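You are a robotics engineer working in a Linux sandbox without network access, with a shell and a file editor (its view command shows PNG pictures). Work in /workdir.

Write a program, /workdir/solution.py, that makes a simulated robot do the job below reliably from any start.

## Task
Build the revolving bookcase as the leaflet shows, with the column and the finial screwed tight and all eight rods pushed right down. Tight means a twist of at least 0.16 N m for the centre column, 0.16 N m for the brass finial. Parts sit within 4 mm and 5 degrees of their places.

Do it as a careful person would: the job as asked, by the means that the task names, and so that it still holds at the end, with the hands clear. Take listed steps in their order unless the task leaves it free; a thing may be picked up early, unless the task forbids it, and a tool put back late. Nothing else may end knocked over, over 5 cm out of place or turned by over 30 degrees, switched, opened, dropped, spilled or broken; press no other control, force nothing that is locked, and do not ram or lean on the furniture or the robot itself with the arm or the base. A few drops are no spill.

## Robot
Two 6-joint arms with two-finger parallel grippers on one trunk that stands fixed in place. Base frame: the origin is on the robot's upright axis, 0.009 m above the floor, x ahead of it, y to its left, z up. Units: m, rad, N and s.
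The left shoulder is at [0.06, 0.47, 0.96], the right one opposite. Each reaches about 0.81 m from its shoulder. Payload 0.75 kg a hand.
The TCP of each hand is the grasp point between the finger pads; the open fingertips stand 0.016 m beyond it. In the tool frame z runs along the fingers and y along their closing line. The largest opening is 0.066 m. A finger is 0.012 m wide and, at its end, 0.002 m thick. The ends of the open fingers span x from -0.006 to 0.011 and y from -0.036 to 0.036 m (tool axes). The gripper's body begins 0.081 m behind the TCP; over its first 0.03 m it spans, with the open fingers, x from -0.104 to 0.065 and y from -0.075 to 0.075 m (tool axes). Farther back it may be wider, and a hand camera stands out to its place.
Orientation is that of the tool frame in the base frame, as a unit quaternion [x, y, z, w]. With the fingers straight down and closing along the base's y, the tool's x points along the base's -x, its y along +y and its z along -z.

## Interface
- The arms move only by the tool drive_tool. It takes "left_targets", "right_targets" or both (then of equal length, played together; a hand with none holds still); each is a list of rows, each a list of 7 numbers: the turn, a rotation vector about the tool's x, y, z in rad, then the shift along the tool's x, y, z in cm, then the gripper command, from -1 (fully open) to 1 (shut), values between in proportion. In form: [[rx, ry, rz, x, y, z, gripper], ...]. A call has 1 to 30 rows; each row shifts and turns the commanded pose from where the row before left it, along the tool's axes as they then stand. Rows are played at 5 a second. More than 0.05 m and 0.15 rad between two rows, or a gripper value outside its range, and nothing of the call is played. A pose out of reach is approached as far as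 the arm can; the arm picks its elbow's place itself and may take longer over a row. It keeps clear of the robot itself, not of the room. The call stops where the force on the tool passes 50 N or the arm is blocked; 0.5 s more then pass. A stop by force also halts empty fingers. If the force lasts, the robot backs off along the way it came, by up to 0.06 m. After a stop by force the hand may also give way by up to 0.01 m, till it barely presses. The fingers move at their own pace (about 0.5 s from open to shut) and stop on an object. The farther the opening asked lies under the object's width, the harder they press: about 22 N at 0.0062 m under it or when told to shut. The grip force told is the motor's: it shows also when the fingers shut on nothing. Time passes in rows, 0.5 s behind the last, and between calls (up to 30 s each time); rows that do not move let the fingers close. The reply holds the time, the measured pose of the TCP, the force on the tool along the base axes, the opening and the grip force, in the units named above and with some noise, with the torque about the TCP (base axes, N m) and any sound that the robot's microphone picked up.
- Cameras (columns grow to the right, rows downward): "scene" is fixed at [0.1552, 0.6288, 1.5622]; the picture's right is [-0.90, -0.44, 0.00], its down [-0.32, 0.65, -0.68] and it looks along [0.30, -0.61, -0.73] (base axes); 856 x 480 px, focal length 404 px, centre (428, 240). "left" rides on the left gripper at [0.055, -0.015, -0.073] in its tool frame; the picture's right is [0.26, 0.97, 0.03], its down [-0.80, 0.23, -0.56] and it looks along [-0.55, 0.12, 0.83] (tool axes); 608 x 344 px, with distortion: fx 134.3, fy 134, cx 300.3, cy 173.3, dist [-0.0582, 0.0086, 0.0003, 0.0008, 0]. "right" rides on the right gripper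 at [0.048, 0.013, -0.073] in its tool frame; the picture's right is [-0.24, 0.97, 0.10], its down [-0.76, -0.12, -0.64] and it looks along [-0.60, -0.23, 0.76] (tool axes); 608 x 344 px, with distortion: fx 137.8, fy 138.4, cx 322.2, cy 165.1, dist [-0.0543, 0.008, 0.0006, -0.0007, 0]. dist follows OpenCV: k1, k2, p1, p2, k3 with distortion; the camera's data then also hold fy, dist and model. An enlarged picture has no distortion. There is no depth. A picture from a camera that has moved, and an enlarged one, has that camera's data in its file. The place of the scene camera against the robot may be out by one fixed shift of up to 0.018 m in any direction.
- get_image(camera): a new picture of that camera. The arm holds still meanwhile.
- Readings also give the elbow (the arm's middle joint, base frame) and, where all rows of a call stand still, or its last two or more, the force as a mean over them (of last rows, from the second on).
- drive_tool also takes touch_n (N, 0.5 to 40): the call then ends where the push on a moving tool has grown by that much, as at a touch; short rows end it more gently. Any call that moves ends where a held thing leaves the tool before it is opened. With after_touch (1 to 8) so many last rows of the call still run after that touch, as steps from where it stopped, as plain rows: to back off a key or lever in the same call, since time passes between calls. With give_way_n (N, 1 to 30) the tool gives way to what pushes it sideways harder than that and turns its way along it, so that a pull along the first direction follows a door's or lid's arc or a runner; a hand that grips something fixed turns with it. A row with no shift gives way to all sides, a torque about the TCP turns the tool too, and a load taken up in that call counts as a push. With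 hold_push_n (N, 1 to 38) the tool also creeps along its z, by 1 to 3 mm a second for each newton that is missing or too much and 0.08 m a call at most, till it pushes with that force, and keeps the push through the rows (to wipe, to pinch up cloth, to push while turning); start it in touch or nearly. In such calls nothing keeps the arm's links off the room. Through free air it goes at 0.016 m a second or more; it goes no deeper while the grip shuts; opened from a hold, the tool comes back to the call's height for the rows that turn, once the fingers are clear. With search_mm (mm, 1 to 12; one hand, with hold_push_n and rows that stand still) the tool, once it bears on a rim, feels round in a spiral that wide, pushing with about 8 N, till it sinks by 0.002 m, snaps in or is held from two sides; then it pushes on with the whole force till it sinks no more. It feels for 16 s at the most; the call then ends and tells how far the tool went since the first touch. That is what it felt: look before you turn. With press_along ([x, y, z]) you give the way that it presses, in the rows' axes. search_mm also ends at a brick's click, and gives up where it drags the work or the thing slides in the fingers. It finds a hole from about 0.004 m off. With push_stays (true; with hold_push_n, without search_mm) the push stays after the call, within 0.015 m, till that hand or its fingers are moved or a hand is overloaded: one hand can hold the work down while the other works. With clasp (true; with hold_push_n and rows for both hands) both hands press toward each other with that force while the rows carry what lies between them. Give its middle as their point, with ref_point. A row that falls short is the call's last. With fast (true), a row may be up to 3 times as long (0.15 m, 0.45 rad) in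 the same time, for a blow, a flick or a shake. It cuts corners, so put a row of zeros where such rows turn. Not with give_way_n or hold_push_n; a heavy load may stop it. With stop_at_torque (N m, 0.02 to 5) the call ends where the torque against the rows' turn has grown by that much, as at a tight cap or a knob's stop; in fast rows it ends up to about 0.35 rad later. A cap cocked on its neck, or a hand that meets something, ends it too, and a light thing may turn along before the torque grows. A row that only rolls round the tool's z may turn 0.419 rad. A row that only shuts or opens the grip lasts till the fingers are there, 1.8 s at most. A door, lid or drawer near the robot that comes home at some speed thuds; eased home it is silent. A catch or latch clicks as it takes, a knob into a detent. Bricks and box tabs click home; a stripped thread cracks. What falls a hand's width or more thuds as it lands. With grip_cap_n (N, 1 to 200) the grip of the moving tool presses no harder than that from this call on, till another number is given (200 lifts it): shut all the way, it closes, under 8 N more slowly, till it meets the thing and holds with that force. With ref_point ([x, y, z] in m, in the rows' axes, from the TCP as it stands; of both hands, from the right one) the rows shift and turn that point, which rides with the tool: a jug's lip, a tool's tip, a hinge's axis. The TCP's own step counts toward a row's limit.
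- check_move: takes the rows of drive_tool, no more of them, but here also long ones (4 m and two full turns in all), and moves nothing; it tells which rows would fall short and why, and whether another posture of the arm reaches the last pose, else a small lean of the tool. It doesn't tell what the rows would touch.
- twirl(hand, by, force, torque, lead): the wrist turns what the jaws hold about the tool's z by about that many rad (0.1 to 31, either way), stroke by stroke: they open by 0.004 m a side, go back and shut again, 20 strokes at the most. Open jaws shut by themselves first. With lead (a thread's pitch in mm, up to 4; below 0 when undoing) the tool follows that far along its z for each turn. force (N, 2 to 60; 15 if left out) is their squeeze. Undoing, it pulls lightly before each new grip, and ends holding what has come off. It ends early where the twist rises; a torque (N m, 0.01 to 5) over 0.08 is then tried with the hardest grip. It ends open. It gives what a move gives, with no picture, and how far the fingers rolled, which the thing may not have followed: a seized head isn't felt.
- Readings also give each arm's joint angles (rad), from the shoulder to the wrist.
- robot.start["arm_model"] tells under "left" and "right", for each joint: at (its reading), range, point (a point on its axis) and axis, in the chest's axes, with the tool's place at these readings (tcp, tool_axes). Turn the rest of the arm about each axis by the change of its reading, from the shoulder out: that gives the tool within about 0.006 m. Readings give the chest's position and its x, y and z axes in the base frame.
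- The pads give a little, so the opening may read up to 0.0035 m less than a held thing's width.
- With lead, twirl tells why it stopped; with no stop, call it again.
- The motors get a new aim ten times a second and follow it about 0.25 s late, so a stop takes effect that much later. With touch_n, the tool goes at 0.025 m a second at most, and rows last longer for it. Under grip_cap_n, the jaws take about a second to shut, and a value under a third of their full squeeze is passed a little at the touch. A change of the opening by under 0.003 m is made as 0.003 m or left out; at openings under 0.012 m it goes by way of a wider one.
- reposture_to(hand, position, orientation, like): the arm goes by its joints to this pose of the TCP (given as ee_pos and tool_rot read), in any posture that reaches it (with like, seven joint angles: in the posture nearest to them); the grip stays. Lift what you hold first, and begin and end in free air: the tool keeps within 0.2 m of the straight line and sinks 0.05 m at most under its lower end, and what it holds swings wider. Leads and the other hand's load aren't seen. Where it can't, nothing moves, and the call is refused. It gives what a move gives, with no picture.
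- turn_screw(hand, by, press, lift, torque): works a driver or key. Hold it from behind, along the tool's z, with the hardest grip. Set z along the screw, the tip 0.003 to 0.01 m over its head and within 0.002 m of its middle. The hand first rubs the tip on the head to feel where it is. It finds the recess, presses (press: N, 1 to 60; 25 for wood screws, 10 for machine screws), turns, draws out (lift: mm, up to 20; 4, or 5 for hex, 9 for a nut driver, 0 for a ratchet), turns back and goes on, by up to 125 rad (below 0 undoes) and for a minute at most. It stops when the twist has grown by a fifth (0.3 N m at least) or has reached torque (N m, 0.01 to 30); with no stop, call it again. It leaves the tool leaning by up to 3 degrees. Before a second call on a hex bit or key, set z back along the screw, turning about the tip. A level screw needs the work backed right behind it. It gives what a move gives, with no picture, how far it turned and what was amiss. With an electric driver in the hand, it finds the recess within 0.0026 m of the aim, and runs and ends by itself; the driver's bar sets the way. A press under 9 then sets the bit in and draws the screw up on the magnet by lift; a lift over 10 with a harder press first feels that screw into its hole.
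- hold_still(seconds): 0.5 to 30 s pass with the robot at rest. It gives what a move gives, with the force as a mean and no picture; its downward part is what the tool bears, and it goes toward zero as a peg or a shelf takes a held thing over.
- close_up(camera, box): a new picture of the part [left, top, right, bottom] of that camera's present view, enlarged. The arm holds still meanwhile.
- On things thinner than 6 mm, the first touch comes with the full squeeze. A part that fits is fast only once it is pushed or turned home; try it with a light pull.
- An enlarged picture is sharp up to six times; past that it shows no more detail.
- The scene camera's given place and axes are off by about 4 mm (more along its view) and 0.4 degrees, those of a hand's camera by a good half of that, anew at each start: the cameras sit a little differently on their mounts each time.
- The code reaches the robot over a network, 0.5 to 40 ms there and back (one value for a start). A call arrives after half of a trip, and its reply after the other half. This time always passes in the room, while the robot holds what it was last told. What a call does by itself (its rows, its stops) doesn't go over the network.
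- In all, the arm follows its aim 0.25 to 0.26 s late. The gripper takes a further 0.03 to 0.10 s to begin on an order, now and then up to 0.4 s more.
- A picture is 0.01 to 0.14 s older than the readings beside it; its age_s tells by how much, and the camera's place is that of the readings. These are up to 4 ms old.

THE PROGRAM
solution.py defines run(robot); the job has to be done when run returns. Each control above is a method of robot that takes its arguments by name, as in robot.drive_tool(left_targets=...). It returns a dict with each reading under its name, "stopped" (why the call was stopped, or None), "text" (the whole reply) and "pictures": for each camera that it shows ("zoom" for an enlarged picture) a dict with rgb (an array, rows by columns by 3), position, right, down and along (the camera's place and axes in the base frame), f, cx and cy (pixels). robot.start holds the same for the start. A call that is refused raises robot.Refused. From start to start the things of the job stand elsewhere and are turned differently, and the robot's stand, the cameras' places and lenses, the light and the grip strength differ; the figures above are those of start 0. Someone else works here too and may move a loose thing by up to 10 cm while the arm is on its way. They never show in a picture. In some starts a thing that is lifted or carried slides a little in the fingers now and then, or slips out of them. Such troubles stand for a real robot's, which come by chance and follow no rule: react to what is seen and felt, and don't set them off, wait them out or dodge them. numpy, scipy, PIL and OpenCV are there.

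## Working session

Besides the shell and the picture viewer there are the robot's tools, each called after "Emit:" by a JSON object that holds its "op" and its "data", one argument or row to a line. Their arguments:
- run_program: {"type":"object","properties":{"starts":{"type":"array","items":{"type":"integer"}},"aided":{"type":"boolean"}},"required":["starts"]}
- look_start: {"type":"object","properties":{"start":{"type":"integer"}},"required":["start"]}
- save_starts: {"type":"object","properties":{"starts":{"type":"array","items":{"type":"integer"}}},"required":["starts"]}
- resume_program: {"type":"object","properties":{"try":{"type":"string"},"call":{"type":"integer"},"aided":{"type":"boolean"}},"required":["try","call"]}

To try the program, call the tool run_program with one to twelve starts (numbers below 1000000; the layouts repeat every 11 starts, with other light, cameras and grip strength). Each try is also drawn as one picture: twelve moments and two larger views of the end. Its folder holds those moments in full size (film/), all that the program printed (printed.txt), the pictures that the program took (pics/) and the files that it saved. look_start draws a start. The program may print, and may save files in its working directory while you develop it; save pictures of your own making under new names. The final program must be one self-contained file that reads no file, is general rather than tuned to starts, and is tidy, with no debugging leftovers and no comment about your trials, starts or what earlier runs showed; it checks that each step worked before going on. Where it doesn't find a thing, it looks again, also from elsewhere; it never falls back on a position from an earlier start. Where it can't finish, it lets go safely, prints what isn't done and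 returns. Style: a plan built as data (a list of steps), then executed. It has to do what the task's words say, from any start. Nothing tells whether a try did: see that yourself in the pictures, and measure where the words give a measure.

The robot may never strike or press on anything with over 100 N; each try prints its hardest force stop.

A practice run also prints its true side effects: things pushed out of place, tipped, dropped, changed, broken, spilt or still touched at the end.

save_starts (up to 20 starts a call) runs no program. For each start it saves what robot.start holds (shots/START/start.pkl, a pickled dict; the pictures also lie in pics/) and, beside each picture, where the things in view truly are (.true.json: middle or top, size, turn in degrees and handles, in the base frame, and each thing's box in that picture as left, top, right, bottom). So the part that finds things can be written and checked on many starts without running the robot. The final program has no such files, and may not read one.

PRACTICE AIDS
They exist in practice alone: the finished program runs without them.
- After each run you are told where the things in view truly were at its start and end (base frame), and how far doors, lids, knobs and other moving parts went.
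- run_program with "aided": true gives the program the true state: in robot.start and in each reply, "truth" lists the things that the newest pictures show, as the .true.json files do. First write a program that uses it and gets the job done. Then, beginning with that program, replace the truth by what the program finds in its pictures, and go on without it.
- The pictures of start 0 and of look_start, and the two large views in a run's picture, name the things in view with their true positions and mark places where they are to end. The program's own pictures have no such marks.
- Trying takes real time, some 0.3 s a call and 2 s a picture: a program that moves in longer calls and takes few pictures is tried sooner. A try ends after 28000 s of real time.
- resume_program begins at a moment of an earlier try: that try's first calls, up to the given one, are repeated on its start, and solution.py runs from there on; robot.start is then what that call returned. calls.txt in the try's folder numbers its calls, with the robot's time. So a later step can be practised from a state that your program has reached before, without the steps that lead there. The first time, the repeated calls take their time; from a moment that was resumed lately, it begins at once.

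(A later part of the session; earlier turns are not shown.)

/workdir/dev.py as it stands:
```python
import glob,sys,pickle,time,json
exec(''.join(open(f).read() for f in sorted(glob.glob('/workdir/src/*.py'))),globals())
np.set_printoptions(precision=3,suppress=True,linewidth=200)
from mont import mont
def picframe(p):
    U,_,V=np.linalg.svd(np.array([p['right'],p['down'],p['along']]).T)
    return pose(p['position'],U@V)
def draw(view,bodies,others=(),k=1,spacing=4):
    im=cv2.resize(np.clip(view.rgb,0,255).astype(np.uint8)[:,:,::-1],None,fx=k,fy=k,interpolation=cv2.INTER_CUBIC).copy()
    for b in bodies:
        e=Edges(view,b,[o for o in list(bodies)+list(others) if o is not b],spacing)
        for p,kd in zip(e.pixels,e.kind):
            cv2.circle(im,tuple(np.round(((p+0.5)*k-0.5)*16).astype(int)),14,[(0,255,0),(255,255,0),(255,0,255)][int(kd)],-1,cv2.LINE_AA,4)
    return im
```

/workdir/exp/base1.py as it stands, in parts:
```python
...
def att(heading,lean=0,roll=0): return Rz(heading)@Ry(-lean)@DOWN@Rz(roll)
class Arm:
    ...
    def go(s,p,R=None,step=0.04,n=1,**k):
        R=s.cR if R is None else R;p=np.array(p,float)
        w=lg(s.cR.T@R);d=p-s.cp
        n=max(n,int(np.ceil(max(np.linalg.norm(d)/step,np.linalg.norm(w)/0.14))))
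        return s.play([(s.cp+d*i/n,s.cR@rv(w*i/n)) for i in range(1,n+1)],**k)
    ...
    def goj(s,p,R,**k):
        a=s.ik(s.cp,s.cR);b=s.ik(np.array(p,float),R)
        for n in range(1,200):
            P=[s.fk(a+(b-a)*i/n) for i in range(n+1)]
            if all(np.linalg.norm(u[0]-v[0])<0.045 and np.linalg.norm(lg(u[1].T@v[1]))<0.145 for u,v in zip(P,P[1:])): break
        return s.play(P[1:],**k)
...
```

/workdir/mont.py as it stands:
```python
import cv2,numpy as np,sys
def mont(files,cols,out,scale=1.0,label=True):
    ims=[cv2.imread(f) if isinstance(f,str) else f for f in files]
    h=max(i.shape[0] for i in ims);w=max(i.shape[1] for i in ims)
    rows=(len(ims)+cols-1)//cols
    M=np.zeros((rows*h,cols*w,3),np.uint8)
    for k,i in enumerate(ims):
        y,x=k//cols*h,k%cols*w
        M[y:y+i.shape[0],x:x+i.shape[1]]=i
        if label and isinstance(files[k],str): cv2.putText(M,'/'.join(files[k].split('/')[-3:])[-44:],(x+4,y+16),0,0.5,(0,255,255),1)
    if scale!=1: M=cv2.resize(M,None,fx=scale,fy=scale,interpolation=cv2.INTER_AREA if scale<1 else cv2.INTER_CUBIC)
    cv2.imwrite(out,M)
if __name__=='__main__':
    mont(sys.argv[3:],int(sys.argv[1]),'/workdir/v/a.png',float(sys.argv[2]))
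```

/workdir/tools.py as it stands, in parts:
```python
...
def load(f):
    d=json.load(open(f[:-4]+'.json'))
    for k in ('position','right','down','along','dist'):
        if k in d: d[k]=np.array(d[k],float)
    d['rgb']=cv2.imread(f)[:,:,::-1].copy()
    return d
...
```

```bash
cd /workdir
cat > t6.py <<'E'
from dev import *
for s in range(20):
    st=pickle.load(open(f'shots/{s}/start.pkl','rb'));p=st['pictures']['scene']
    print(s,np.array(p['position']),np.array(p['along']),round(p['f']),np.array(st['left_ee_pos']),np.array(st['right_ee_pos']),[round(st['pictures'][h]['f']) for h in('left','right')])
print(p['position'],p['right'],st['pictures']['left']['position'],st['pictures']['left']['right'])
print([(j['range']) for j in st['arm_model']['left']['joints']])
mont([f'shots/{s}/pics/000_scene.png' for s in range(1,13)],3,'v/a.png',0.72)
E
python3 t6.py
```

```text
0 [0.155 0.629 1.562] [ 0.302 -0.613 -0.73 ] 404 [0.283 0.066 1.065] [ 0.287 -0.755  1.048] [134, 138]
1 [ 0.01  -1.21   1.687] [ 0.295  0.776 -0.558] 659 [0.379 0.236 1.062] [ 0.348 -0.69   0.987] [152, 176]
2 [ 0.036 -0.696  1.744] [ 0.379  0.419 -0.825] 412 [0.28  0.077 1.072] [ 0.273 -0.767  1.069] [156, 137]
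3 [ 0.223 -0.953  1.603] [ 0.193  0.748 -0.635] 587 [0.346 0.075 0.986] [ 0.281 -0.754  1.108] [235, 175]
4 [ 0.007 -0.675  1.711] [ 0.449  0.47  -0.76 ] 447 [0.274 0.095 1.079] [ 0.334 -0.711  1.042] [183, 251]
5 [0.175 0.548 1.558] [ 0.313 -0.594 -0.741] 412 [0.346 0.073 0.998] [ 0.422 -0.345  1.033] [146, 270]
6 [-0.198 -1.043  1.778] [ 0.43   0.664 -0.611] 659 [0.296 0.196 1.111] [ 0.352 -0.685  0.985] [183, 144]
7 [0.044 0.709 1.979] [ 0.305 -0.489 -0.818] 576 [0.331 0.126 1.023] [ 0.318 -0.728  1.058] [171, 141]
8 [ 0.13  -0.759  1.727] [ 0.288  0.623 -0.727] 552 [0.275 0.095 1.068] [ 0.311 -0.734  1.088] [174, 167]
9 [-0.063 -0.889  2.002] [ 0.345  0.53  -0.774] 603 [0.269 0.109 1.082] [ 0.33  -0.714  1.06 ] [179, 165]
10 [ 0.142 -0.933  1.573] [ 0.264  0.691 -0.673] 452 [0.345 0.08  1.019] [ 0.303 -0.742  1.048] [196, 300]
11 [0.208 0.6   1.617] [ 0.253 -0.589 -0.767] 391 [0.336 0.112 0.983] [ 0.285 -0.752  1.045] [192, 146]
12 [ 0.086 -0.691  1.738] [ 0.321  0.505 -0.801] 414 [0.317 0.159 1.064] [ 0.35  -0.691  1.058] [150, 150]
13 [0.214 0.562 1.534] [ 0.296 -0.63  -0.718] 419 [0.288 0.038 1.058] [ 0.271 -0.764  1.056] [200, 193]
14 [ 0.118 -0.865  1.637] [ 0.271  0.609 -0.745] 419 [0.34  0.097 0.987] [ 0.284 -0.758  1.054] [176, 194]
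15 [ 0.103 -0.61   1.802] [ 0.343  0.535 -0.772] 540 [0.331 0.126 0.995] [ 0.333 -0.71   1.004] [187, 224]
16 [ 0.253 -1.022  1.571] [ 0.205  0.766 -0.61 ] 618 [0.348 0.064 0.998] [ 0.254 -0.773  1.085] [138, 190]
17 [-0.27  -1.335  2.061] [ 0.357  0.692 -0.628] 659 [0.303 0.184 1.085] [ 0.351 -0.685  0.978] [144, 184]
18 [ 0.035 -0.669  1.758] [ 0.374  0.557 -0.741] 572 [0.323 0.146 1.059] [ 0.318 -0.728  1.067] [234, 179]
19 [ 0.03  -0.768  1.67 ] [ 0.388  0.546 -0.742] 449 [0.38  0.174 0.996] [ 0.312 -0.734  1.076] [200, 131]
[ 0.03  -0.768  1.67 ] [ 0.815 -0.58   0.   ] [0.331 0.156 1.072] [-0.246  0.968 -0.047]Traceback (most recent call last):
  File "/workdir/t6.py", line 6, in <module>
    print([(j['range']) for j in st['arm_model']['left']['joints']])
                                 ~~~~~~~~~~~~~~~~~~~~~~~^^^^^^^^^^
KeyError: 'joints'
```

View /workdir/v/a.png

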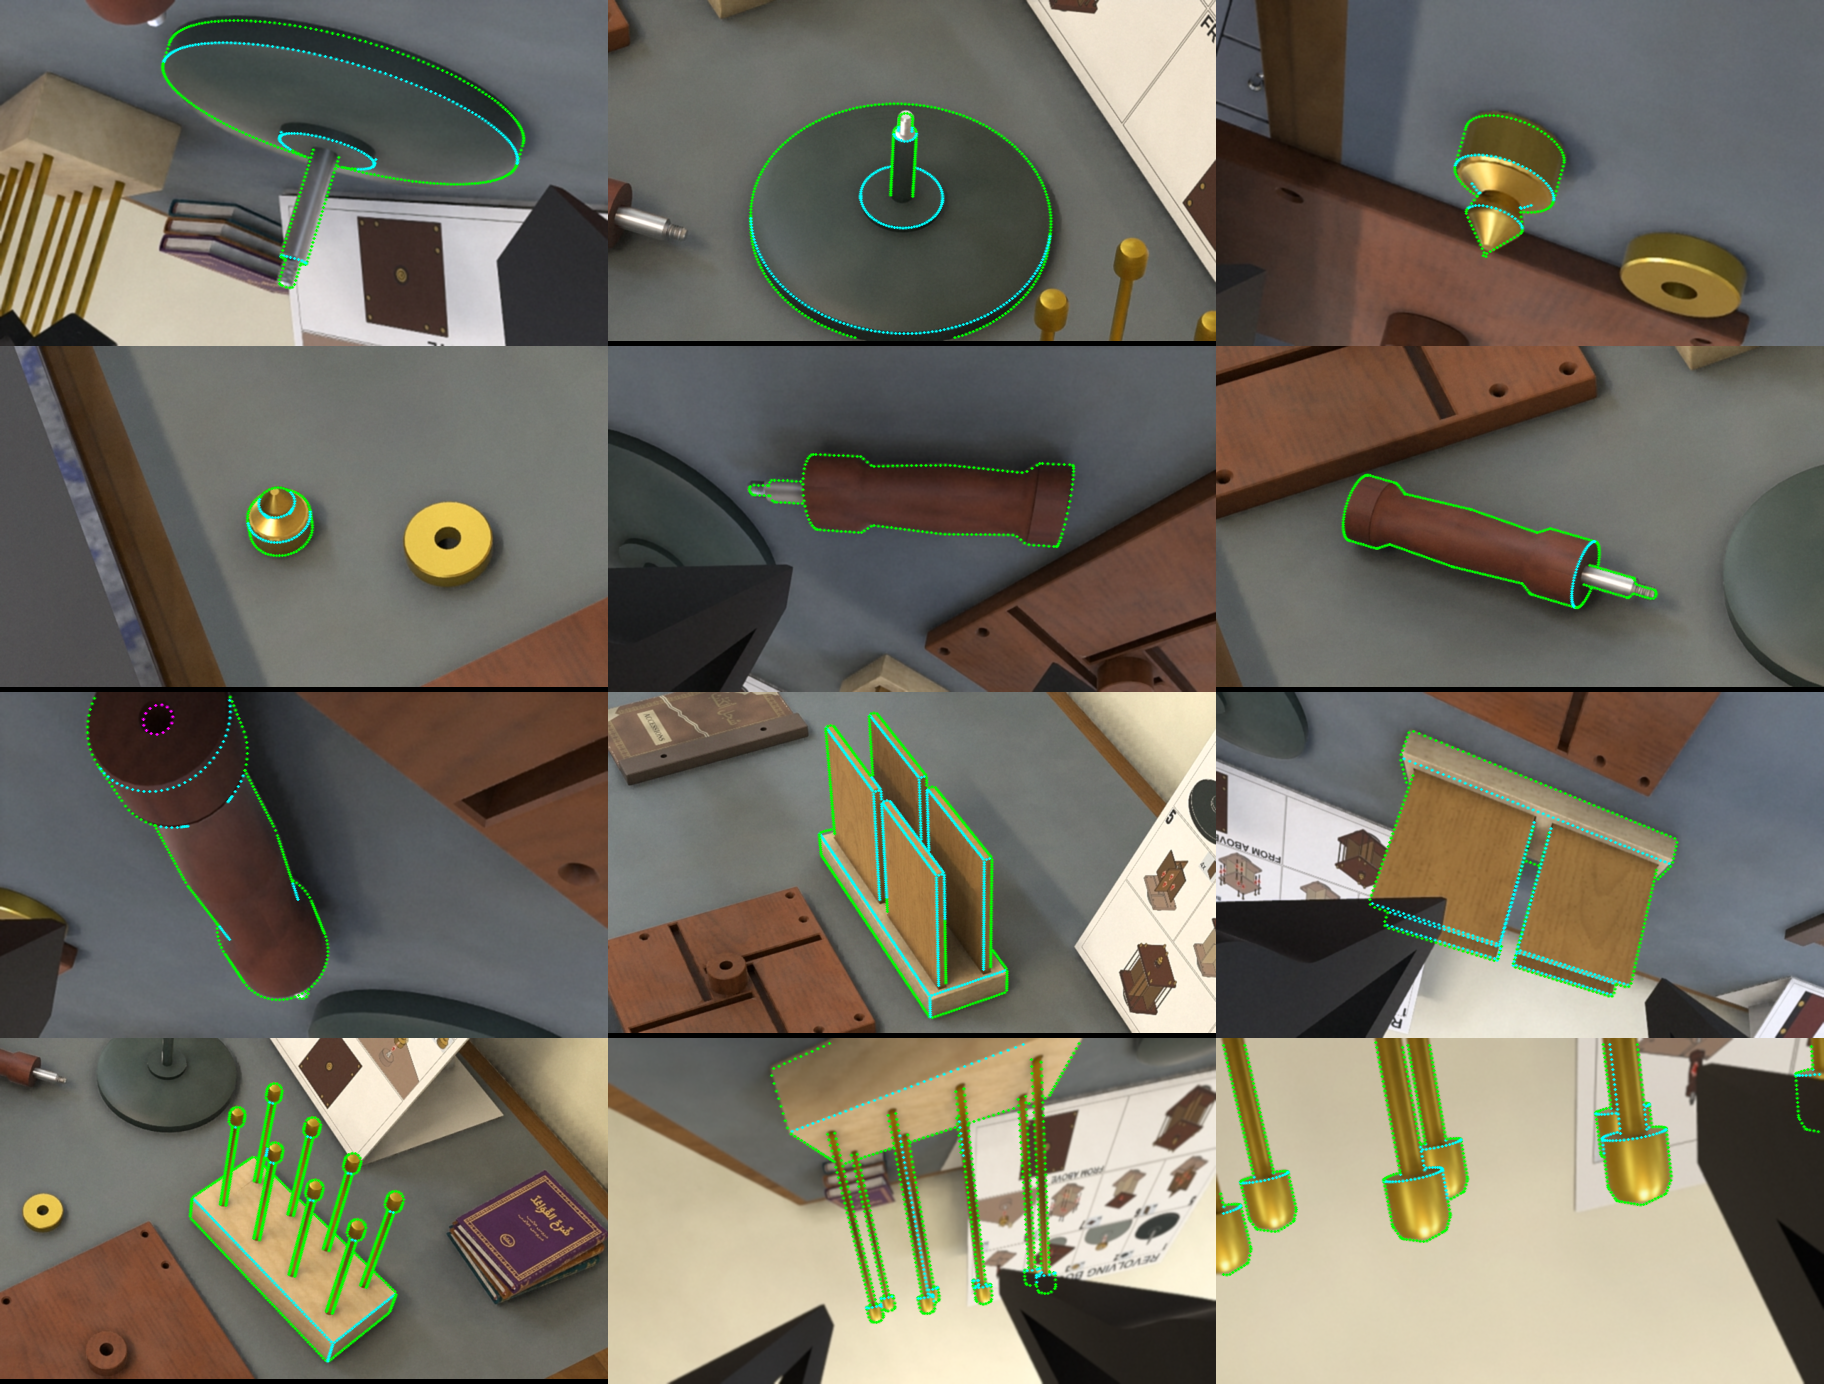

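```bash
cd /workdir && cat exp/base1.py > solution.py && cat >> solution.py <<'E'
def run(robot):
    A={h:Arm(robot,h) for h in ('left','right')};L=A['left'];R=A['right']
    out=[];truth=[]
    def keep(h,name,r):
        truth.append(r.get('truth'));z=r['pictures']['zoom'];out.append(dict(h=h,name=name,pic=z))
    def sbox(name,lo,hi):
        p=robot.start['pictures']['scene'];X=np.array([[x,y,z] for x in (lo[0],hi[0]) for y in (lo[1],hi[1]) for z in (lo[2],hi[2])])
        c=(X-p['position'])@np.array([p['right'],p['down'],p['along']]).T;u=c[:,:2]/c[:,2:]*p['f']+[p['cx'],p['cy']]
        keep('scene',name,robot.close_up(camera='scene',box=[int(v) for v in (*np.maximum(u.min(0),0),*np.minimum(u.max(0),[856,480]))]))
    for a in (L,R): a.goj(a.S+[0.0,0.26*a.sg,0.1],att(1.57*a.sg),quiet=True)
    sbox('all',[0.1,-0.7,0.74],[0.9,0.6,0.9])
    for k,y in enumerate((-0.42,-0.03,0.35)): sbox('tile%d'%k,[0.2,y-0.25,0.74],[0.68,y+0.25,0.85])
    for a,p,hd in ((R,[0.25,-0.42,1.04],0.1),(R,[0.25,-0.17,1.04],0.7),(L,[0.25,0.35,1.04],-0.2),(L,[0.25,0.15,1.04],-0.7)):
        a.goj(p,att(hd,0.2),quiet=True);a.go(a.cp,n=2,quiet=True)
        keep(a.h,'over',robot.close_up(camera=a.h,box=[0,0,608,344]))
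        keep(a.h,'part',robot.close_up(camera=a.h,box=[130,0,480,200]))
    st={k:v for k,v in robot.start.items()}
    pickle.dump((st,out,truth),open('out.pkl','wb'))
E
```

```text
(no output)
```

Emit:
{"op": "run_program", "data": {
  "starts": [0,1,2,3,4,5,6,7,8,9,10,17],
  "aided": true
}}

```text
start 0: the program ran to its end; ended at 21 s after 22 calls; force stops 0; side effects: none; picture: runs/010_start0/film.png
truly, at the start (base frame, m): bookcase foot middle [0.53, -0.109, 0.774], turned 161.0 degrees; bearing ring middle [0.274, -0.015, 0.735], turned -139.0 degrees; grooved shelf middle [0.351, 0.274, 0.75], turned -85.0 degrees; partition middle [0.539, 0.309, 0.815], turned -80.0 degrees; partition middle [0.585, 0.318, 0.815], turned -80.0 degrees; partition middle [0.563, 0.175, 0.815], turned -80.0 degrees; partition middle [0.609, 0.183, 0.815], turned -80.0 degrees; top board middle [0.333, -0.352, 0.744], turned -92.0 degrees; gallery rod middle [0.514, -0.269, 0.828], turned -77.0 degrees; gallery rod middle [0.558, -0.259, 0.828], turned -77.0 degrees; gallery rod middle [0.525, -0.316, 0.828], turned -77.0 degrees; gallery rod middle [0.569, -0.306, 0.828], turned -77.0 degrees; gallery rod middle [0.537, -0.364, 0.828], turned -77.0 degrees; gallery rod middle [0.58, -0.354, 0.828], turned -77.0 degrees; gallery rod middle [0.548, -0.412, 0.828], turned -77.0 degrees; gallery rod middle [0.591, -0.401, 0.828], turned -77.0 degrees
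truly, at the end (base frame, m): bookcase foot middle [0.53, -0.109, 0.774], turned 161.0 degrees; bearing ring middle [0.274, -0.015, 0.735], turned -139.0 degrees; grooved shelf middle [0.351, 0.274, 0.75], turned -85.0 degrees; partition middle [0.539, 0.309, 0.815], turned -80.0 degrees; partition middle [0.585, 0.318, 0.815], turned -80.0 degrees; partition middle [0.563, 0.175, 0.815], turned -80.0 degrees; partition middle [0.609, 0.183, 0.815], turned -80.0 degrees; top board middle [0.333, -0.352, 0.744], turned -92.0 degrees; gallery rod middle [0.514, -0.269, 0.828], turned -77.0 degrees; gallery rod middle [0.558, -0.259, 0.828], turned -77.0 degrees; gallery rod middle [0.525, -0.316, 0.828], turned -77.0 degrees; gallery rod middle [0.569, -0.306, 0.828], turned -77.0 degrees; gallery rod middle [0.537, -0.364, 0.828], turned -77.0 degrees; gallery rod middle [0.58, -0.354, 0.828], turned -77.0 degrees; gallery rod middle [0.548, -0.412, 0.828], turned -77.0 degrees; gallery rod middle [0.591, -0.401, 0.828], turned -77.0 degrees

start 1: the program ran to its end; ended at 20 s after 22 calls; force stops 0; side effects: none; picture: runs/010_start1/film.png
truly, at the start (base frame, m): bookcase foot middle [0.453, 0.025, 0.782], turned -102.0 degrees; bearing ring middle [0.293, 0.059, 0.741], turned -9.0 degrees; grooved shelf middle [0.358, 0.34, 0.757], turned -86.0 degrees; partition middle [0.512, 0.407, 0.827], turned -87.0 degrees; partition middle [0.562, 0.41, 0.827], turned -87.0 degrees; partition middle [0.52, 0.26, 0.827], turned -87.0 degrees; partition middle [0.57, 0.263, 0.827], turned -87.0 degrees; top board middle [0.408, -0.282, 0.751], turned 16.0 degrees; gallery rod middle [0.578, -0.121, 0.841], turned -93.0 degrees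; gallery rod middle [0.626, -0.123, 0.841], turned -93.0 degrees; gallery rod middle [0.575, -0.173, 0.841], turned -93.0 degrees; gallery rod middle [0.623, -0.176, 0.841], turned -93.0 degrees; gallery rod middle [0.572, -0.226, 0.841], turned -93.0 degrees; gallery rod middle [0.621, -0.228, 0.841], turned -93.0 degrees; gallery rod middle [0.57, -0.279, 0.841], turned -93.0 degrees; gallery rod middle [0.618, -0.281, 0.841], turned -93.0 degrees
truly, at the end (base frame, m): bookcase foot middle [0.453, 0.025, 0.782], turned -102.0 degrees; bearing ring middle [0.293, 0.059, 0.741], turned -9.0 degrees; grooved shelf middle [0.358, 0.34, 0.757], turned -86.0 degrees; partition middle [0.512, 0.407, 0.827], turned -87.0 degrees; partition middle [0.562, 0.41, 0.827], turned -87.0 degrees; partition middle [0.52, 0.26, 0.827], turned -87.0 degrees; partition middle [0.57, 0.263, 0.827], turned -87.0 degrees; top board middle [0.408, -0.282, 0.751], turned 16.0 degrees; gallery rod middle [0.578, -0.121, 0.841], turned -93.0 degrees; gallery rod middle [0.626, -0.123, 0.841], turned -93.0 degrees; gallery rod middle [0.575, -0.173, 0.841], turned -93.0 degrees; gallery rod middle [0.623, -0.176, 0.841], turned -93.0 degrees; gallery rod middle [0.572, -0.226, 0.841], turned -93.0 degrees; gallery rod middle [0.621, -0.228, 0.841], turned -93.0 degrees; gallery rod middle [0.57, -0.279, 0.841], turned -93.0 degrees; gallery rod middle [0.618, -0.281, 0.841], turned -93.0 degrees

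start 2: the program ran to its end; ended at 20 s after 22 calls; force stops 0; side effects: none; picture: runs/010_start2/film.png
truly, at the start (base frame, m): bookcase foot middle [0.545, -0.105, 0.776], turned -130.0 degrees; bearing ring middle [0.424, -0.283, 0.738], turned 14.0 degrees; grooved shelf middle [0.413, 0.197, 0.752], turned -99.0 degrees; partition middle [0.605, 0.239, 0.817], turned -84.0 degrees; partition middle [0.652, 0.244, 0.817], turned -84.0 degrees; partition middle [0.62, 0.104, 0.817], turned -84.0 degrees; partition middle [0.666, 0.109, 0.817], turned -84.0 degrees; top board middle [0.394, -0.455, 0.746], turned -93.0 degrees; gallery rod middle [0.573, -0.291, 0.83], turned -98.0 degrees; gallery rod middle [0.617, -0.297, 0.83], turned -98.0 degrees; gallery rod middle [0.566, -0.339, 0.83], turned -98.0 degrees; gallery rod middle [0.61, -0.345, 0.83], turned -98.0 degrees; gallery rod middle [0.559, -0.387, 0.83], turned -98.0 degrees; gallery rod middle [0.603, -0.393, 0.83], turned -98.0 degrees; gallery rod middle [0.552, -0.435, 0.83], turned -98.0 degrees; gallery rod middle [0.596, -0.441, 0.83], turned -98.0 degrees
truly, at the end (base frame, m): bookcase foot middle [0.545, -0.105, 0.776], turned -130.0 degrees; bearing ring middle [0.424, -0.283, 0.738], turned 14.0 degrees; grooved shelf middle [0.413, 0.197, 0.752], turned -99.0 degrees; partition middle [0.605, 0.239, 0.817], turned -84.0 degrees; partition middle [0.652, 0.244, 0.817], turned -84.0 degrees; partition middle [0.62, 0.104, 0.817], turned -84.0 degrees; partition middle [0.666, 0.109, 0.817], turned -84.0 degrees; top board middle [0.394, -0.455, 0.746], turned -93.0 degrees; gallery rod middle [0.573, -0.291, 0.83], turned -98.0 degrees; gallery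 rod middle [0.617, -0.297, 0.83], turned -98.0 degrees; gallery rod middle [0.566, -0.339, 0.83], turned -98.0 degrees; gallery rod middle [0.61, -0.345, 0.83], turned -98.0 degrees; gallery rod middle [0.559, -0.387, 0.83], turned -98.0 degrees; gallery rod middle [0.603, -0.393, 0.83], turned -98.0 degrees; gallery rod middle [0.552, -0.435, 0.83], turned -98.0 degrees; gallery rod middle [0.596, -0.441, 0.83], turned -98.0 degrees

start 3: the program ran to its end; ended at 20 s after 22 calls; force stops 0; side effects: none; picture: runs/010_start3/film.png
truly, at the start (base frame, m): bookcase foot middle [0.435, -0.101, 0.78], turned 0.0 degrees; bearing ring middle [0.492, 0.032, 0.743], turned -14.0 degrees; grooved shelf middle [0.357, 0.253, 0.757], turned -86.0 degrees; partition middle [0.509, 0.299, 0.819], turned -69.0 degrees; partition middle [0.551, 0.315, 0.819], turned -69.0 degrees; partition middle [0.555, 0.177, 0.819], turned -69.0 degrees; partition middle [0.597, 0.193, 0.819], turned -69.0 degrees; top board middle [0.379, -0.384, 0.751], turned -161.0 degrees; gallery rod middle [0.531, -0.262, 0.832], turned -81.0 degrees; gallery rod middle [0.574, -0.256, 0.832], turned -81.0 degrees; gallery rod middle [0.538, -0.309, 0.832], turned -81.0 degrees; gallery rod middle [0.581, -0.302, 0.832], turned -81.0 degrees; gallery rod middle [0.545, -0.355, 0.832], turned -81.0 degrees; gallery rod middle [0.588, -0.348, 0.832], turned -81.0 degrees; gallery rod middle [0.552, -0.401, 0.832], turned -81.0 degrees; gallery rod middle [0.595, -0.395, 0.832], turned -81.0 degrees
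truly, at the end (base frame, m): bookcase foot middle [0.435, -0.101, 0.78], turned 0.0 degrees; bearing ring middle [0.492, 0.032, 0.743], turned -14.0 degrees; grooved shelf middle [0.357, 0.253, 0.757], turned -86.0 degrees; partition middle [0.509, 0.299, 0.819], turned -69.0 degrees; partition middle [0.551, 0.315, 0.819], turned -69.0 degrees; partition middle [0.555, 0.177, 0.819], turned -69.0 degrees; partition middle [0.597, 0.193, 0.819], turned -69.0 degrees; top board middle [0.379, -0.384, 0.751], turned -161.0 degrees; gallery rod middle [0.531, -0.262, 0.832], turned -81.0 degrees; gallery rod middle [0.574, -0.256, 0.832], turned -81.0 degrees; gallery rod middle [0.538, -0.309, 0.832], turned -81.0 degrees; gallery rod middle [0.581, -0.302, 0.832], turned -81.0 degrees; gallery rod middle [0.545, -0.355, 0.832], turned -81.0 degrees; gallery rod middle [0.588, -0.348, 0.832], turned -81.0 degrees; gallery rod middle [0.552, -0.401, 0.832], turned -81.0 degrees; gallery rod middle [0.595, -0.395, 0.832], turned -81.0 degrees

start 4: the program ran to its end; ended at 20 s after 22 calls; force stops 0; side effects: none; picture: runs/010_start4/film.png
truly, at the start (base frame, m): bookcase foot middle [0.551, 0.019, 0.786], turned 8.0 degrees; bearing ring middle [0.343, 0.182, 0.748], turned -100.0 degrees; grooved shelf middle [0.418, 0.331, 0.763], turned -96.0 degrees; partition middle [0.608, 0.433, 0.826], turned -94.0 degrees; partition middle [0.653, 0.429, 0.826], turned -94.0 degrees; partition middle [0.597, 0.299, 0.826], turned -94.0 degrees; partition middle [0.643, 0.296, 0.826], turned -94.0 degrees; top board middle [0.356, -0.248, 0.757], turned -176.0 degrees; gallery rod middle [0.534, -0.215, 0.839], turned -93.0 degrees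; gallery rod middle [0.577, -0.217, 0.839], turned -93.0 degrees; gallery rod middle [0.531, -0.262, 0.839], turned -93.0 degrees; gallery rod middle [0.575, -0.265, 0.839], turned -93.0 degrees; gallery rod middle [0.528, -0.31, 0.839], turned -93.0 degrees; gallery rod middle [0.572, -0.312, 0.839], turned -93.0 degrees; gallery rod middle [0.526, -0.358, 0.839], turned -93.0 degrees; gallery rod middle [0.57, -0.36, 0.839], turned -93.0 degrees
truly, at the end (base frame, m): bookcase foot middle [0.551, 0.019, 0.786], turned 8.0 degrees; bearing ring middle [0.343, 0.182, 0.748], turned -100.0 degrees; grooved shelf middle [0.418, 0.331, 0.763], turned -96.0 degrees; partition middle [0.608, 0.433, 0.826], turned -94.0 degrees; partition middle [0.653, 0.429, 0.826], turned -94.0 degrees; partition middle [0.597, 0.299, 0.826], turned -94.0 degrees; partition middle [0.643, 0.296, 0.826], turned -94.0 degrees; top board middle [0.356, -0.248, 0.757], turned -176.0 degrees; gallery rod middle [0.534, -0.215, 0.839], turned -93.0 degrees; gallery rod middle [0.577, -0.217, 0.839], turned -93.0 degrees; gallery rod middle [0.531, -0.262, 0.839], turned -93.0 degrees; gallery rod middle [0.575, -0.265, 0.839], turned -93.0 degrees; gallery rod middle [0.528, -0.31, 0.839], turned -93.0 degrees; gallery rod middle [0.572, -0.312, 0.839], turned -93.0 degrees; gallery rod middle [0.526, -0.358, 0.839], turned -93.0 degrees; gallery rod middle [0.57, -0.36, 0.839], turned -93.0 degrees

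start 5: the program ran to its end; ended at 19 s after 22 calls; force stops 0; side effects: none; picture: runs/010_start5/film.png
truly, at the start (base frame, m): bookcase foot middle [0.541, -0.154, 0.789], turned -99.0 degrees; bearing ring middle [0.383, -0.139, 0.751], turned -19.0 degrees; grooved shelf middle [0.367, 0.204, 0.766], turned -79.0 degrees; partition middle [0.597, 0.195, 0.83], turned -109.0 degrees; partition middle [0.641, 0.18, 0.83], turned -109.0 degrees; partition middle [0.553, 0.068, 0.83], turned -109.0 degrees; partition middle [0.597, 0.053, 0.83], turned -109.0 degrees; top board middle [0.391, -0.406, 0.76], turned -84.0 degrees; gallery rod middle [0.558, -0.291, 0.843], turned -96.0 degrees; gallery rod middle [0.602, -0.296, 0.843], turned -96.0 degrees; gallery rod middle [0.556, -0.338, 0.843], turned -96.0 degrees; gallery rod middle [0.597, -0.345, 0.843], turned -96.0 degrees; gallery rod middle [0.551, -0.389, 0.843], turned -96.0 degrees; gallery rod middle [0.592, -0.392, 0.843], turned -96.0 degrees; gallery rod middle [0.546, -0.434, 0.843], turned -96.0 degrees; gallery rod middle [0.588, -0.438, 0.843], turned -96.0 degrees
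truly, at the end (base frame, m): bookcase foot middle [0.541, -0.154, 0.789], turned -99.0 degrees; bearing ring middle [0.383, -0.139, 0.751], turned -19.0 degrees; grooved shelf middle [0.367, 0.204, 0.766], turned -79.0 degrees; partition middle [0.597, 0.195, 0.83], turned -109.0 degrees; partition middle [0.641, 0.18, 0.83], turned -109.0 degrees; partition middle [0.553, 0.068, 0.83], turned -109.0 degrees; partition middle [0.597, 0.053, 0.83], turned -109.0 degrees; top board middle [0.391, -0.406, 0.76], turned -84.0 degrees; gallery rod middle [0.558, -0.291, 0.843], turned -96.0 degrees; gallery rod middle [0.602, -0.296, 0.843], turned -96.0 degrees; gallery rod middle [0.556, -0.338, 0.843], turned -96.0 degrees; gallery rod middle [0.597, -0.345, 0.843], turned -96.0 degrees; gallery rod middle [0.551, -0.389, 0.843], turned -96.0 degrees; gallery rod middle [0.592, -0.392, 0.843], turned -96.0 degrees; gallery rod middle [0.546, -0.434, 0.843], turned -96.0 degrees; gallery rod middle [0.588, -0.438, 0.843], turned -96.0 degrees

start 6: the program ran to its end; ended at 20 s after 22 calls; force stops 0; side effects: none; picture: runs/010_start6/film.png
truly, at the start (base frame, m): bookcase foot middle [0.507, 0.05, 0.781], turned -171.0 degrees; bearing ring middle [0.337, 0.05, 0.743], turned -158.0 degrees; grooved shelf middle [0.323, 0.388, 0.758], turned -88.0 degrees; partition middle [0.51, 0.408, 0.822], turned -87.0 degrees; partition middle [0.556, 0.411, 0.822], turned -87.0 degrees; partition middle [0.518, 0.273, 0.822], turned -87.0 degrees; partition middle [0.564, 0.276, 0.822], turned -87.0 degrees; top board middle [0.34, -0.238, 0.752], turned 93.0 degrees; gallery rod middle [0.493, -0.136, 0.835], turned -91.0 degrees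; gallery rod middle [0.538, -0.137, 0.835], turned -91.0 degrees; gallery rod middle [0.492, -0.184, 0.835], turned -91.0 degrees; gallery rod middle [0.537, -0.185, 0.835], turned -91.0 degrees; gallery rod middle [0.491, -0.232, 0.835], turned -91.0 degrees; gallery rod middle [0.536, -0.233, 0.835], turned -91.0 degrees; gallery rod middle [0.49, -0.28, 0.835], turned -91.0 degrees; gallery rod middle [0.535, -0.281, 0.835], turned -91.0 degrees
truly, at the end (base frame, m): bookcase foot middle [0.507, 0.05, 0.781], turned -171.0 degrees; bearing ring middle [0.337, 0.05, 0.743], turned -158.0 degrees; grooved shelf middle [0.323, 0.388, 0.758], turned -88.0 degrees; partition middle [0.51, 0.408, 0.822], turned -87.0 degrees; partition middle [0.556, 0.411, 0.822], turned -87.0 degrees; partition middle [0.518, 0.273, 0.822], turned -87.0 degrees; partition middle [0.564, 0.276, 0.822], turned -87.0 degrees; top board middle [0.34, -0.238, 0.752], turned 93.0 degrees; gallery rod middle [0.493, -0.136, 0.835], turned -91.0 degrees; gallery rod middle [0.538, -0.137, 0.835], turned -91.0 degrees; gallery rod middle [0.492, -0.184, 0.835], turned -91.0 degrees; gallery rod middle [0.537, -0.185, 0.835], turned -91.0 degrees; gallery rod middle [0.491, -0.232, 0.835], turned -91.0 degrees; gallery rod middle [0.536, -0.233, 0.835], turned -91.0 degrees; gallery rod middle [0.49, -0.28, 0.835], turned -91.0 degrees; gallery rod middle [0.535, -0.281, 0.835], turned -91.0 degrees

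start 7: the program ran to its end; ended at 20 s after 22 calls; force stops 0; side effects: none; picture: runs/010_start7/film.png
truly, at the start (base frame, m): bookcase foot middle [0.531, 0.0, 0.781], turned 80.0 degrees; bearing ring middle [0.268, -0.002, 0.74], turned 40.0 degrees; grooved shelf middle [0.357, 0.282, 0.755], turned -94.0 degrees; partition middle [0.525, 0.379, 0.825], turned -83.0 degrees; partition middle [0.575, 0.385, 0.825], turned -83.0 degrees; partition middle [0.544, 0.233, 0.825], turned -83.0 degrees; partition middle [0.594, 0.239, 0.825], turned -83.0 degrees; top board middle [0.298, -0.295, 0.749], turned -96.0 degrees; gallery rod middle [0.544, -0.232, 0.84], turned -99.0 degrees; gallery rod middle [0.592, -0.239, 0.84], turned -99.0 degrees; gallery rod middle [0.536, -0.284, 0.84], turned -99.0 degrees; gallery rod middle [0.584, -0.291, 0.84], turned -99.0 degrees; gallery rod middle [0.529, -0.336, 0.84], turned -99.0 degrees; gallery rod middle [0.576, -0.343, 0.84], turned -99.0 degrees; gallery rod middle [0.521, -0.387, 0.84], turned -99.0 degrees; gallery rod middle [0.568, -0.395, 0.84], turned -99.0 degrees
truly, at the end (base frame, m): bookcase foot middle [0.531, 0.0, 0.781], turned 80.0 degrees; bearing ring middle [0.268, -0.002, 0.74], turned 40.0 degrees; grooved shelf middle [0.357, 0.282, 0.755], turned -94.0 degrees; partition middle [0.525, 0.379, 0.825], turned -83.0 degrees; partition middle [0.575, 0.385, 0.825], turned -83.0 degrees; partition middle [0.544, 0.233, 0.825], turned -83.0 degrees; partition middle [0.594, 0.239, 0.825], turned -83.0 degrees; top board middle [0.298, -0.295, 0.749], turned -96.0 degrees; gallery rod middle [0.544, -0.232, 0.84], turned -99.0 degrees; gallery rod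 middle [0.592, -0.239, 0.84], turned -99.0 degrees; gallery rod middle [0.536, -0.284, 0.84], turned -99.0 degrees; gallery rod middle [0.584, -0.291, 0.84], turned -99.0 degrees; gallery rod middle [0.529, -0.336, 0.84], turned -99.0 degrees; gallery rod middle [0.576, -0.343, 0.84], turned -99.0 degrees; gallery rod middle [0.521, -0.387, 0.84], turned -99.0 degrees; gallery rod middle [0.568, -0.395, 0.84], turned -99.0 degrees

start 8: the program ran to its end; ended at 20 s after 22 calls; force stops 0; side effects: none; picture: runs/010_start8/film.png
truly, at the start (base frame, m): bookcase foot middle [0.536, -0.03, 0.784], turned -30.0 degrees; bearing ring middle [0.336, -0.144, 0.745], turned -148.0 degrees; grooved shelf middle [0.346, 0.267, 0.76], turned -90.0 degrees; partition middle [0.523, 0.365, 0.826], turned -88.0 degrees; partition middle [0.571, 0.366, 0.826], turned -88.0 degrees; partition middle [0.527, 0.225, 0.826], turned -88.0 degrees; partition middle [0.575, 0.226, 0.826], turned -88.0 degrees; top board middle [0.328, -0.32, 0.754], turned -86.0 degrees; gallery rod middle [0.498, -0.233, 0.84], turned -77.0 degrees; gallery rod middle [0.543, -0.223, 0.84], turned -77.0 degrees; gallery rod middle [0.509, -0.282, 0.84], turned -77.0 degrees; gallery rod middle [0.554, -0.272, 0.84], turned -77.0 degrees; gallery rod middle [0.52, -0.331, 0.84], turned -77.0 degrees; gallery rod middle [0.565, -0.321, 0.84], turned -77.0 degrees; gallery rod middle [0.531, -0.379, 0.84], turned -77.0 degrees; gallery rod middle [0.576, -0.369, 0.84], turned -77.0 degrees
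truly, at the end (base frame, m): bookcase foot middle [0.536, -0.03, 0.784], turned -30.0 degrees; bearing ring middle [0.336, -0.144, 0.745], turned -148.0 degrees; grooved shelf middle [0.346, 0.267, 0.76], turned -90.0 degrees; partition middle [0.523, 0.365, 0.826], turned -88.0 degrees; partition middle [0.571, 0.366, 0.826], turned -88.0 degrees; partition middle [0.527, 0.225, 0.826], turned -88.0 degrees; partition middle [0.575, 0.226, 0.826], turned -88.0 degrees; top board middle [0.328, -0.32, 0.754], turned -86.0 degrees; gallery rod middle [0.498, -0.233, 0.84], turned -77.0 degrees; gallery rod middle [0.543, -0.223, 0.84], turned -77.0 degrees; gallery rod middle [0.509, -0.282, 0.84], turned -77.0 degrees; gallery rod middle [0.554, -0.272, 0.84], turned -77.0 degrees; gallery rod middle [0.52, -0.331, 0.84], turned -77.0 degrees; gallery rod middle [0.565, -0.321, 0.84], turned -77.0 degrees; gallery rod middle [0.531, -0.379, 0.84], turned -77.0 degrees; gallery rod middle [0.576, -0.369, 0.84], turned -77.0 degrees

start 9: the program ran to its end; ended at 20 s after 22 calls; force stops 0; side effects: none; picture: runs/010_start9/film.png
truly, at the start (base frame, m): bookcase foot middle [0.522, -0.014, 0.775], turned 5.0 degrees; bearing ring middle [0.36, 0.01, 0.736], turned 110.0 degrees; grooved shelf middle [0.405, 0.334, 0.751], turned -94.0 degrees; partition middle [0.566, 0.34, 0.817], turned -85.0 degrees; partition middle [0.613, 0.344, 0.817], turned -85.0 degrees; partition middle [0.577, 0.203, 0.817], turned -85.0 degrees; partition middle [0.624, 0.207, 0.817], turned -85.0 degrees; top board middle [0.383, -0.316, 0.745], turned 88.0 degrees; gallery rod middle [0.546, -0.178, 0.83], turned -91.0 degrees; gallery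 rod middle [0.591, -0.182, 0.83], turned -91.0 degrees; gallery rod middle [0.545, -0.227, 0.83], turned -91.0 degrees; gallery rod middle [0.59, -0.228, 0.83], turned -91.0 degrees; gallery rod middle [0.544, -0.276, 0.83], turned -91.0 degrees; gallery rod middle [0.589, -0.277, 0.83], turned -91.0 degrees; gallery rod middle [0.543, -0.325, 0.83], turned -91.0 degrees; gallery rod middle [0.588, -0.326, 0.83], turned -91.0 degrees
truly, at the end (base frame, m): bookcase foot middle [0.522, -0.014, 0.775], turned 5.0 degrees; bearing ring middle [0.36, 0.01, 0.736], turned 110.0 degrees; grooved shelf middle [0.405, 0.334, 0.751], turned -94.0 degrees; partition middle [0.566, 0.34, 0.817], turned -85.0 degrees; partition middle [0.613, 0.344, 0.817], turned -85.0 degrees; partition middle [0.577, 0.203, 0.817], turned -85.0 degrees; partition middle [0.624, 0.207, 0.817], turned -85.0 degrees; top board middle [0.383, -0.316, 0.745], turned 88.0 degrees; gallery rod middle [0.546, -0.178, 0.83], turned -91.0 degrees; gallery rod middle [0.591, -0.182, 0.83], turned -91.0 degrees; gallery rod middle [0.545, -0.227, 0.83], turned -91.0 degrees; gallery rod middle [0.59, -0.228, 0.83], turned -91.0 degrees; gallery rod middle [0.544, -0.276, 0.83], turned -91.0 degrees; gallery rod middle [0.589, -0.277, 0.83], turned -91.0 degrees; gallery rod middle [0.543, -0.325, 0.83], turned -91.0 degrees; gallery rod middle [0.588, -0.326, 0.83], turned -91.0 degrees

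start 10: the program ran to its end; ended at 20 s after 22 calls; force stops 0; side effects: none; picture: runs/010_start10/film.png
truly, at the start (base frame, m): bookcase foot middle [0.534, -0.046, 0.774], turned 46.0 degrees; bearing ring middle [0.254, 0.04, 0.735], turned 62.0 degrees; grooved shelf middle [0.373, 0.274, 0.75], turned -76.0 degrees; partition middle [0.563, 0.375, 0.816], turned -93.0 degrees; partition middle [0.61, 0.372, 0.816], turned -93.0 degrees; partition middle [0.556, 0.236, 0.816], turned -93.0 degrees; partition middle [0.604, 0.233, 0.816], turned -93.0 degrees; top board middle [0.366, -0.375, 0.744], turned -101.0 degrees; gallery rod middle [0.539, -0.246, 0.83], turned -85.0 degrees; gallery rod middle [0.585, -0.242, 0.83], turned -85.0 degrees; gallery rod middle [0.543, -0.296, 0.83], turned -85.0 degrees; gallery rod middle [0.589, -0.292, 0.83], turned -85.0 degrees; gallery rod middle [0.548, -0.345, 0.83], turned -85.0 degrees; gallery rod middle [0.593, -0.341, 0.83], turned -85.0 degrees; gallery rod middle [0.552, -0.395, 0.83], turned -85.0 degrees; gallery rod middle [0.597, -0.391, 0.83], turned -85.0 degrees
truly, at the end (base frame, m): bookcase foot middle [0.534, -0.046, 0.774], turned 46.0 degrees; bearing ring middle [0.254, 0.04, 0.735], turned 62.0 degrees; grooved shelf middle [0.373, 0.274, 0.75], turned -76.0 degrees; partition middle [0.563, 0.375, 0.816], turned -93.0 degrees; partition middle [0.61, 0.372, 0.816], turned -93.0 degrees; partition middle [0.556, 0.236, 0.816], turned -93.0 degrees; partition middle [0.604, 0.233, 0.816], turned -93.0 degrees; top board middle [0.366, -0.375, 0.744], turned -101.0 degrees; gallery rod middle [0.539, -0.246, 0.83], turned -85.0 degrees; gallery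 rod middle [0.585, -0.242, 0.83], turned -85.0 degrees; gallery rod middle [0.543, -0.296, 0.83], turned -85.0 degrees; gallery rod middle [0.589, -0.292, 0.83], turned -85.0 degrees; gallery rod middle [0.548, -0.345, 0.83], turned -85.0 degrees; gallery rod middle [0.593, -0.341, 0.83], turned -85.0 degrees; gallery rod middle [0.552, -0.395, 0.83], turned -85.0 degrees; gallery rod middle [0.597, -0.391, 0.83], turned -85.0 degrees

start 17: the program ran to its end; ended at 20 s after 22 calls; force stops 0; side effects: none; picture: runs/010_start17/film.png
truly, at the start (base frame, m): bookcase foot middle [0.507, 0.05, 0.781], turned -171.0 degrees; bearing ring middle [0.337, 0.05, 0.743], turned -158.0 degrees; grooved shelf middle [0.323, 0.388, 0.758], turned -88.0 degrees; partition middle [0.51, 0.408, 0.822], turned -87.0 degrees; partition middle [0.556, 0.411, 0.822], turned -87.0 degrees; partition middle [0.518, 0.273, 0.822], turned -87.0 degrees; partition middle [0.564, 0.276, 0.822], turned -87.0 degrees; top board middle [0.34, -0.238, 0.752], turned 93.0 degrees; gallery rod middle [0.493, -0.136, 0.835], turned -91.0 degrees; gallery rod middle [0.538, -0.137, 0.835], turned -91.0 degrees; gallery rod middle [0.492, -0.184, 0.835], turned -91.0 degrees; gallery rod middle [0.537, -0.185, 0.835], turned -91.0 degrees; gallery rod middle [0.491, -0.232, 0.835], turned -91.0 degrees; gallery rod middle [0.536, -0.233, 0.835], turned -91.0 degrees; gallery rod middle [0.49, -0.28, 0.835], turned -91.0 degrees; gallery rod middle [0.535, -0.281, 0.835], turned -91.0 degrees
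truly, at the end (base frame, m): bookcase foot middle [0.507, 0.05, 0.781], turned -171.0 degrees; bearing ring middle [0.337, 0.05, 0.743], turned -158.0 degrees; grooved shelf middle [0.323, 0.388, 0.758], turned -88.0 degrees; partition middle [0.51, 0.408, 0.822], turned -87.0 degrees; partition middle [0.556, 0.411, 0.822], turned -87.0 degrees; partition middle [0.518, 0.273, 0.822], turned -87.0 degrees; partition middle [0.564, 0.276, 0.822], turned -87.0 degrees; top board middle [0.34, -0.238, 0.752], turned 93.0 degrees; gallery rod middle [0.493, -0.136, 0.835], turned -91.0 degrees; gallery rod middle [0.538, -0.137, 0.835], turned -91.0 degrees; gallery rod middle [0.492, -0.184, 0.835], turned -91.0 degrees; gallery rod middle [0.537, -0.185, 0.835], turned -91.0 degrees; gallery rod middle [0.491, -0.232, 0.835], turned -91.0 degrees; gallery rod middle [0.536, -0.233, 0.835], turned -91.0 degrees; gallery rod middle [0.49, -0.28, 0.835], turned -91.0 degrees; gallery rod middle [0.535, -0.281, 0.835], turned -91.0 degrees
```

```bash
cd /workdir; cat > t6.py <<'E'
from dev import *
ims=[]
for s in list(range(11))+[17]:
    st,out,tr=pickle.load(open(f'runs/010_start{s}/out.pkl','rb'))
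    im=out[0]['pic']['rgb'][:,:,::-1].copy();cv2.putText(im,str(s),(5,25),0,0.9,(0,255,255),2);ims.append(im)
mont(ims,3,'v/a.png',0.75)
print(repr(out[5]['pic']['position'].tolist()),out[5]['pic']['right'].tolist(), st['arm_model']['left'].keys(), st['arm_model']['left']['range'])
E
python3 t6.py
```

```text
[0.1821, -0.4135, 1.1004] [0.1734, 0.9845, 0.0254] dict_keys(['at', 'range', 'point', 'axis', 'slides', 'tcp', 'tool_axes']) [[-3.05433, 3.05433], [-1.81514, 1.22173], [0.0, 0.0], [0.03491, 3.10669], [-3.05433, 3.05433], [-1.8326, 2.19911], [-3.05433, 3.05433]]
```

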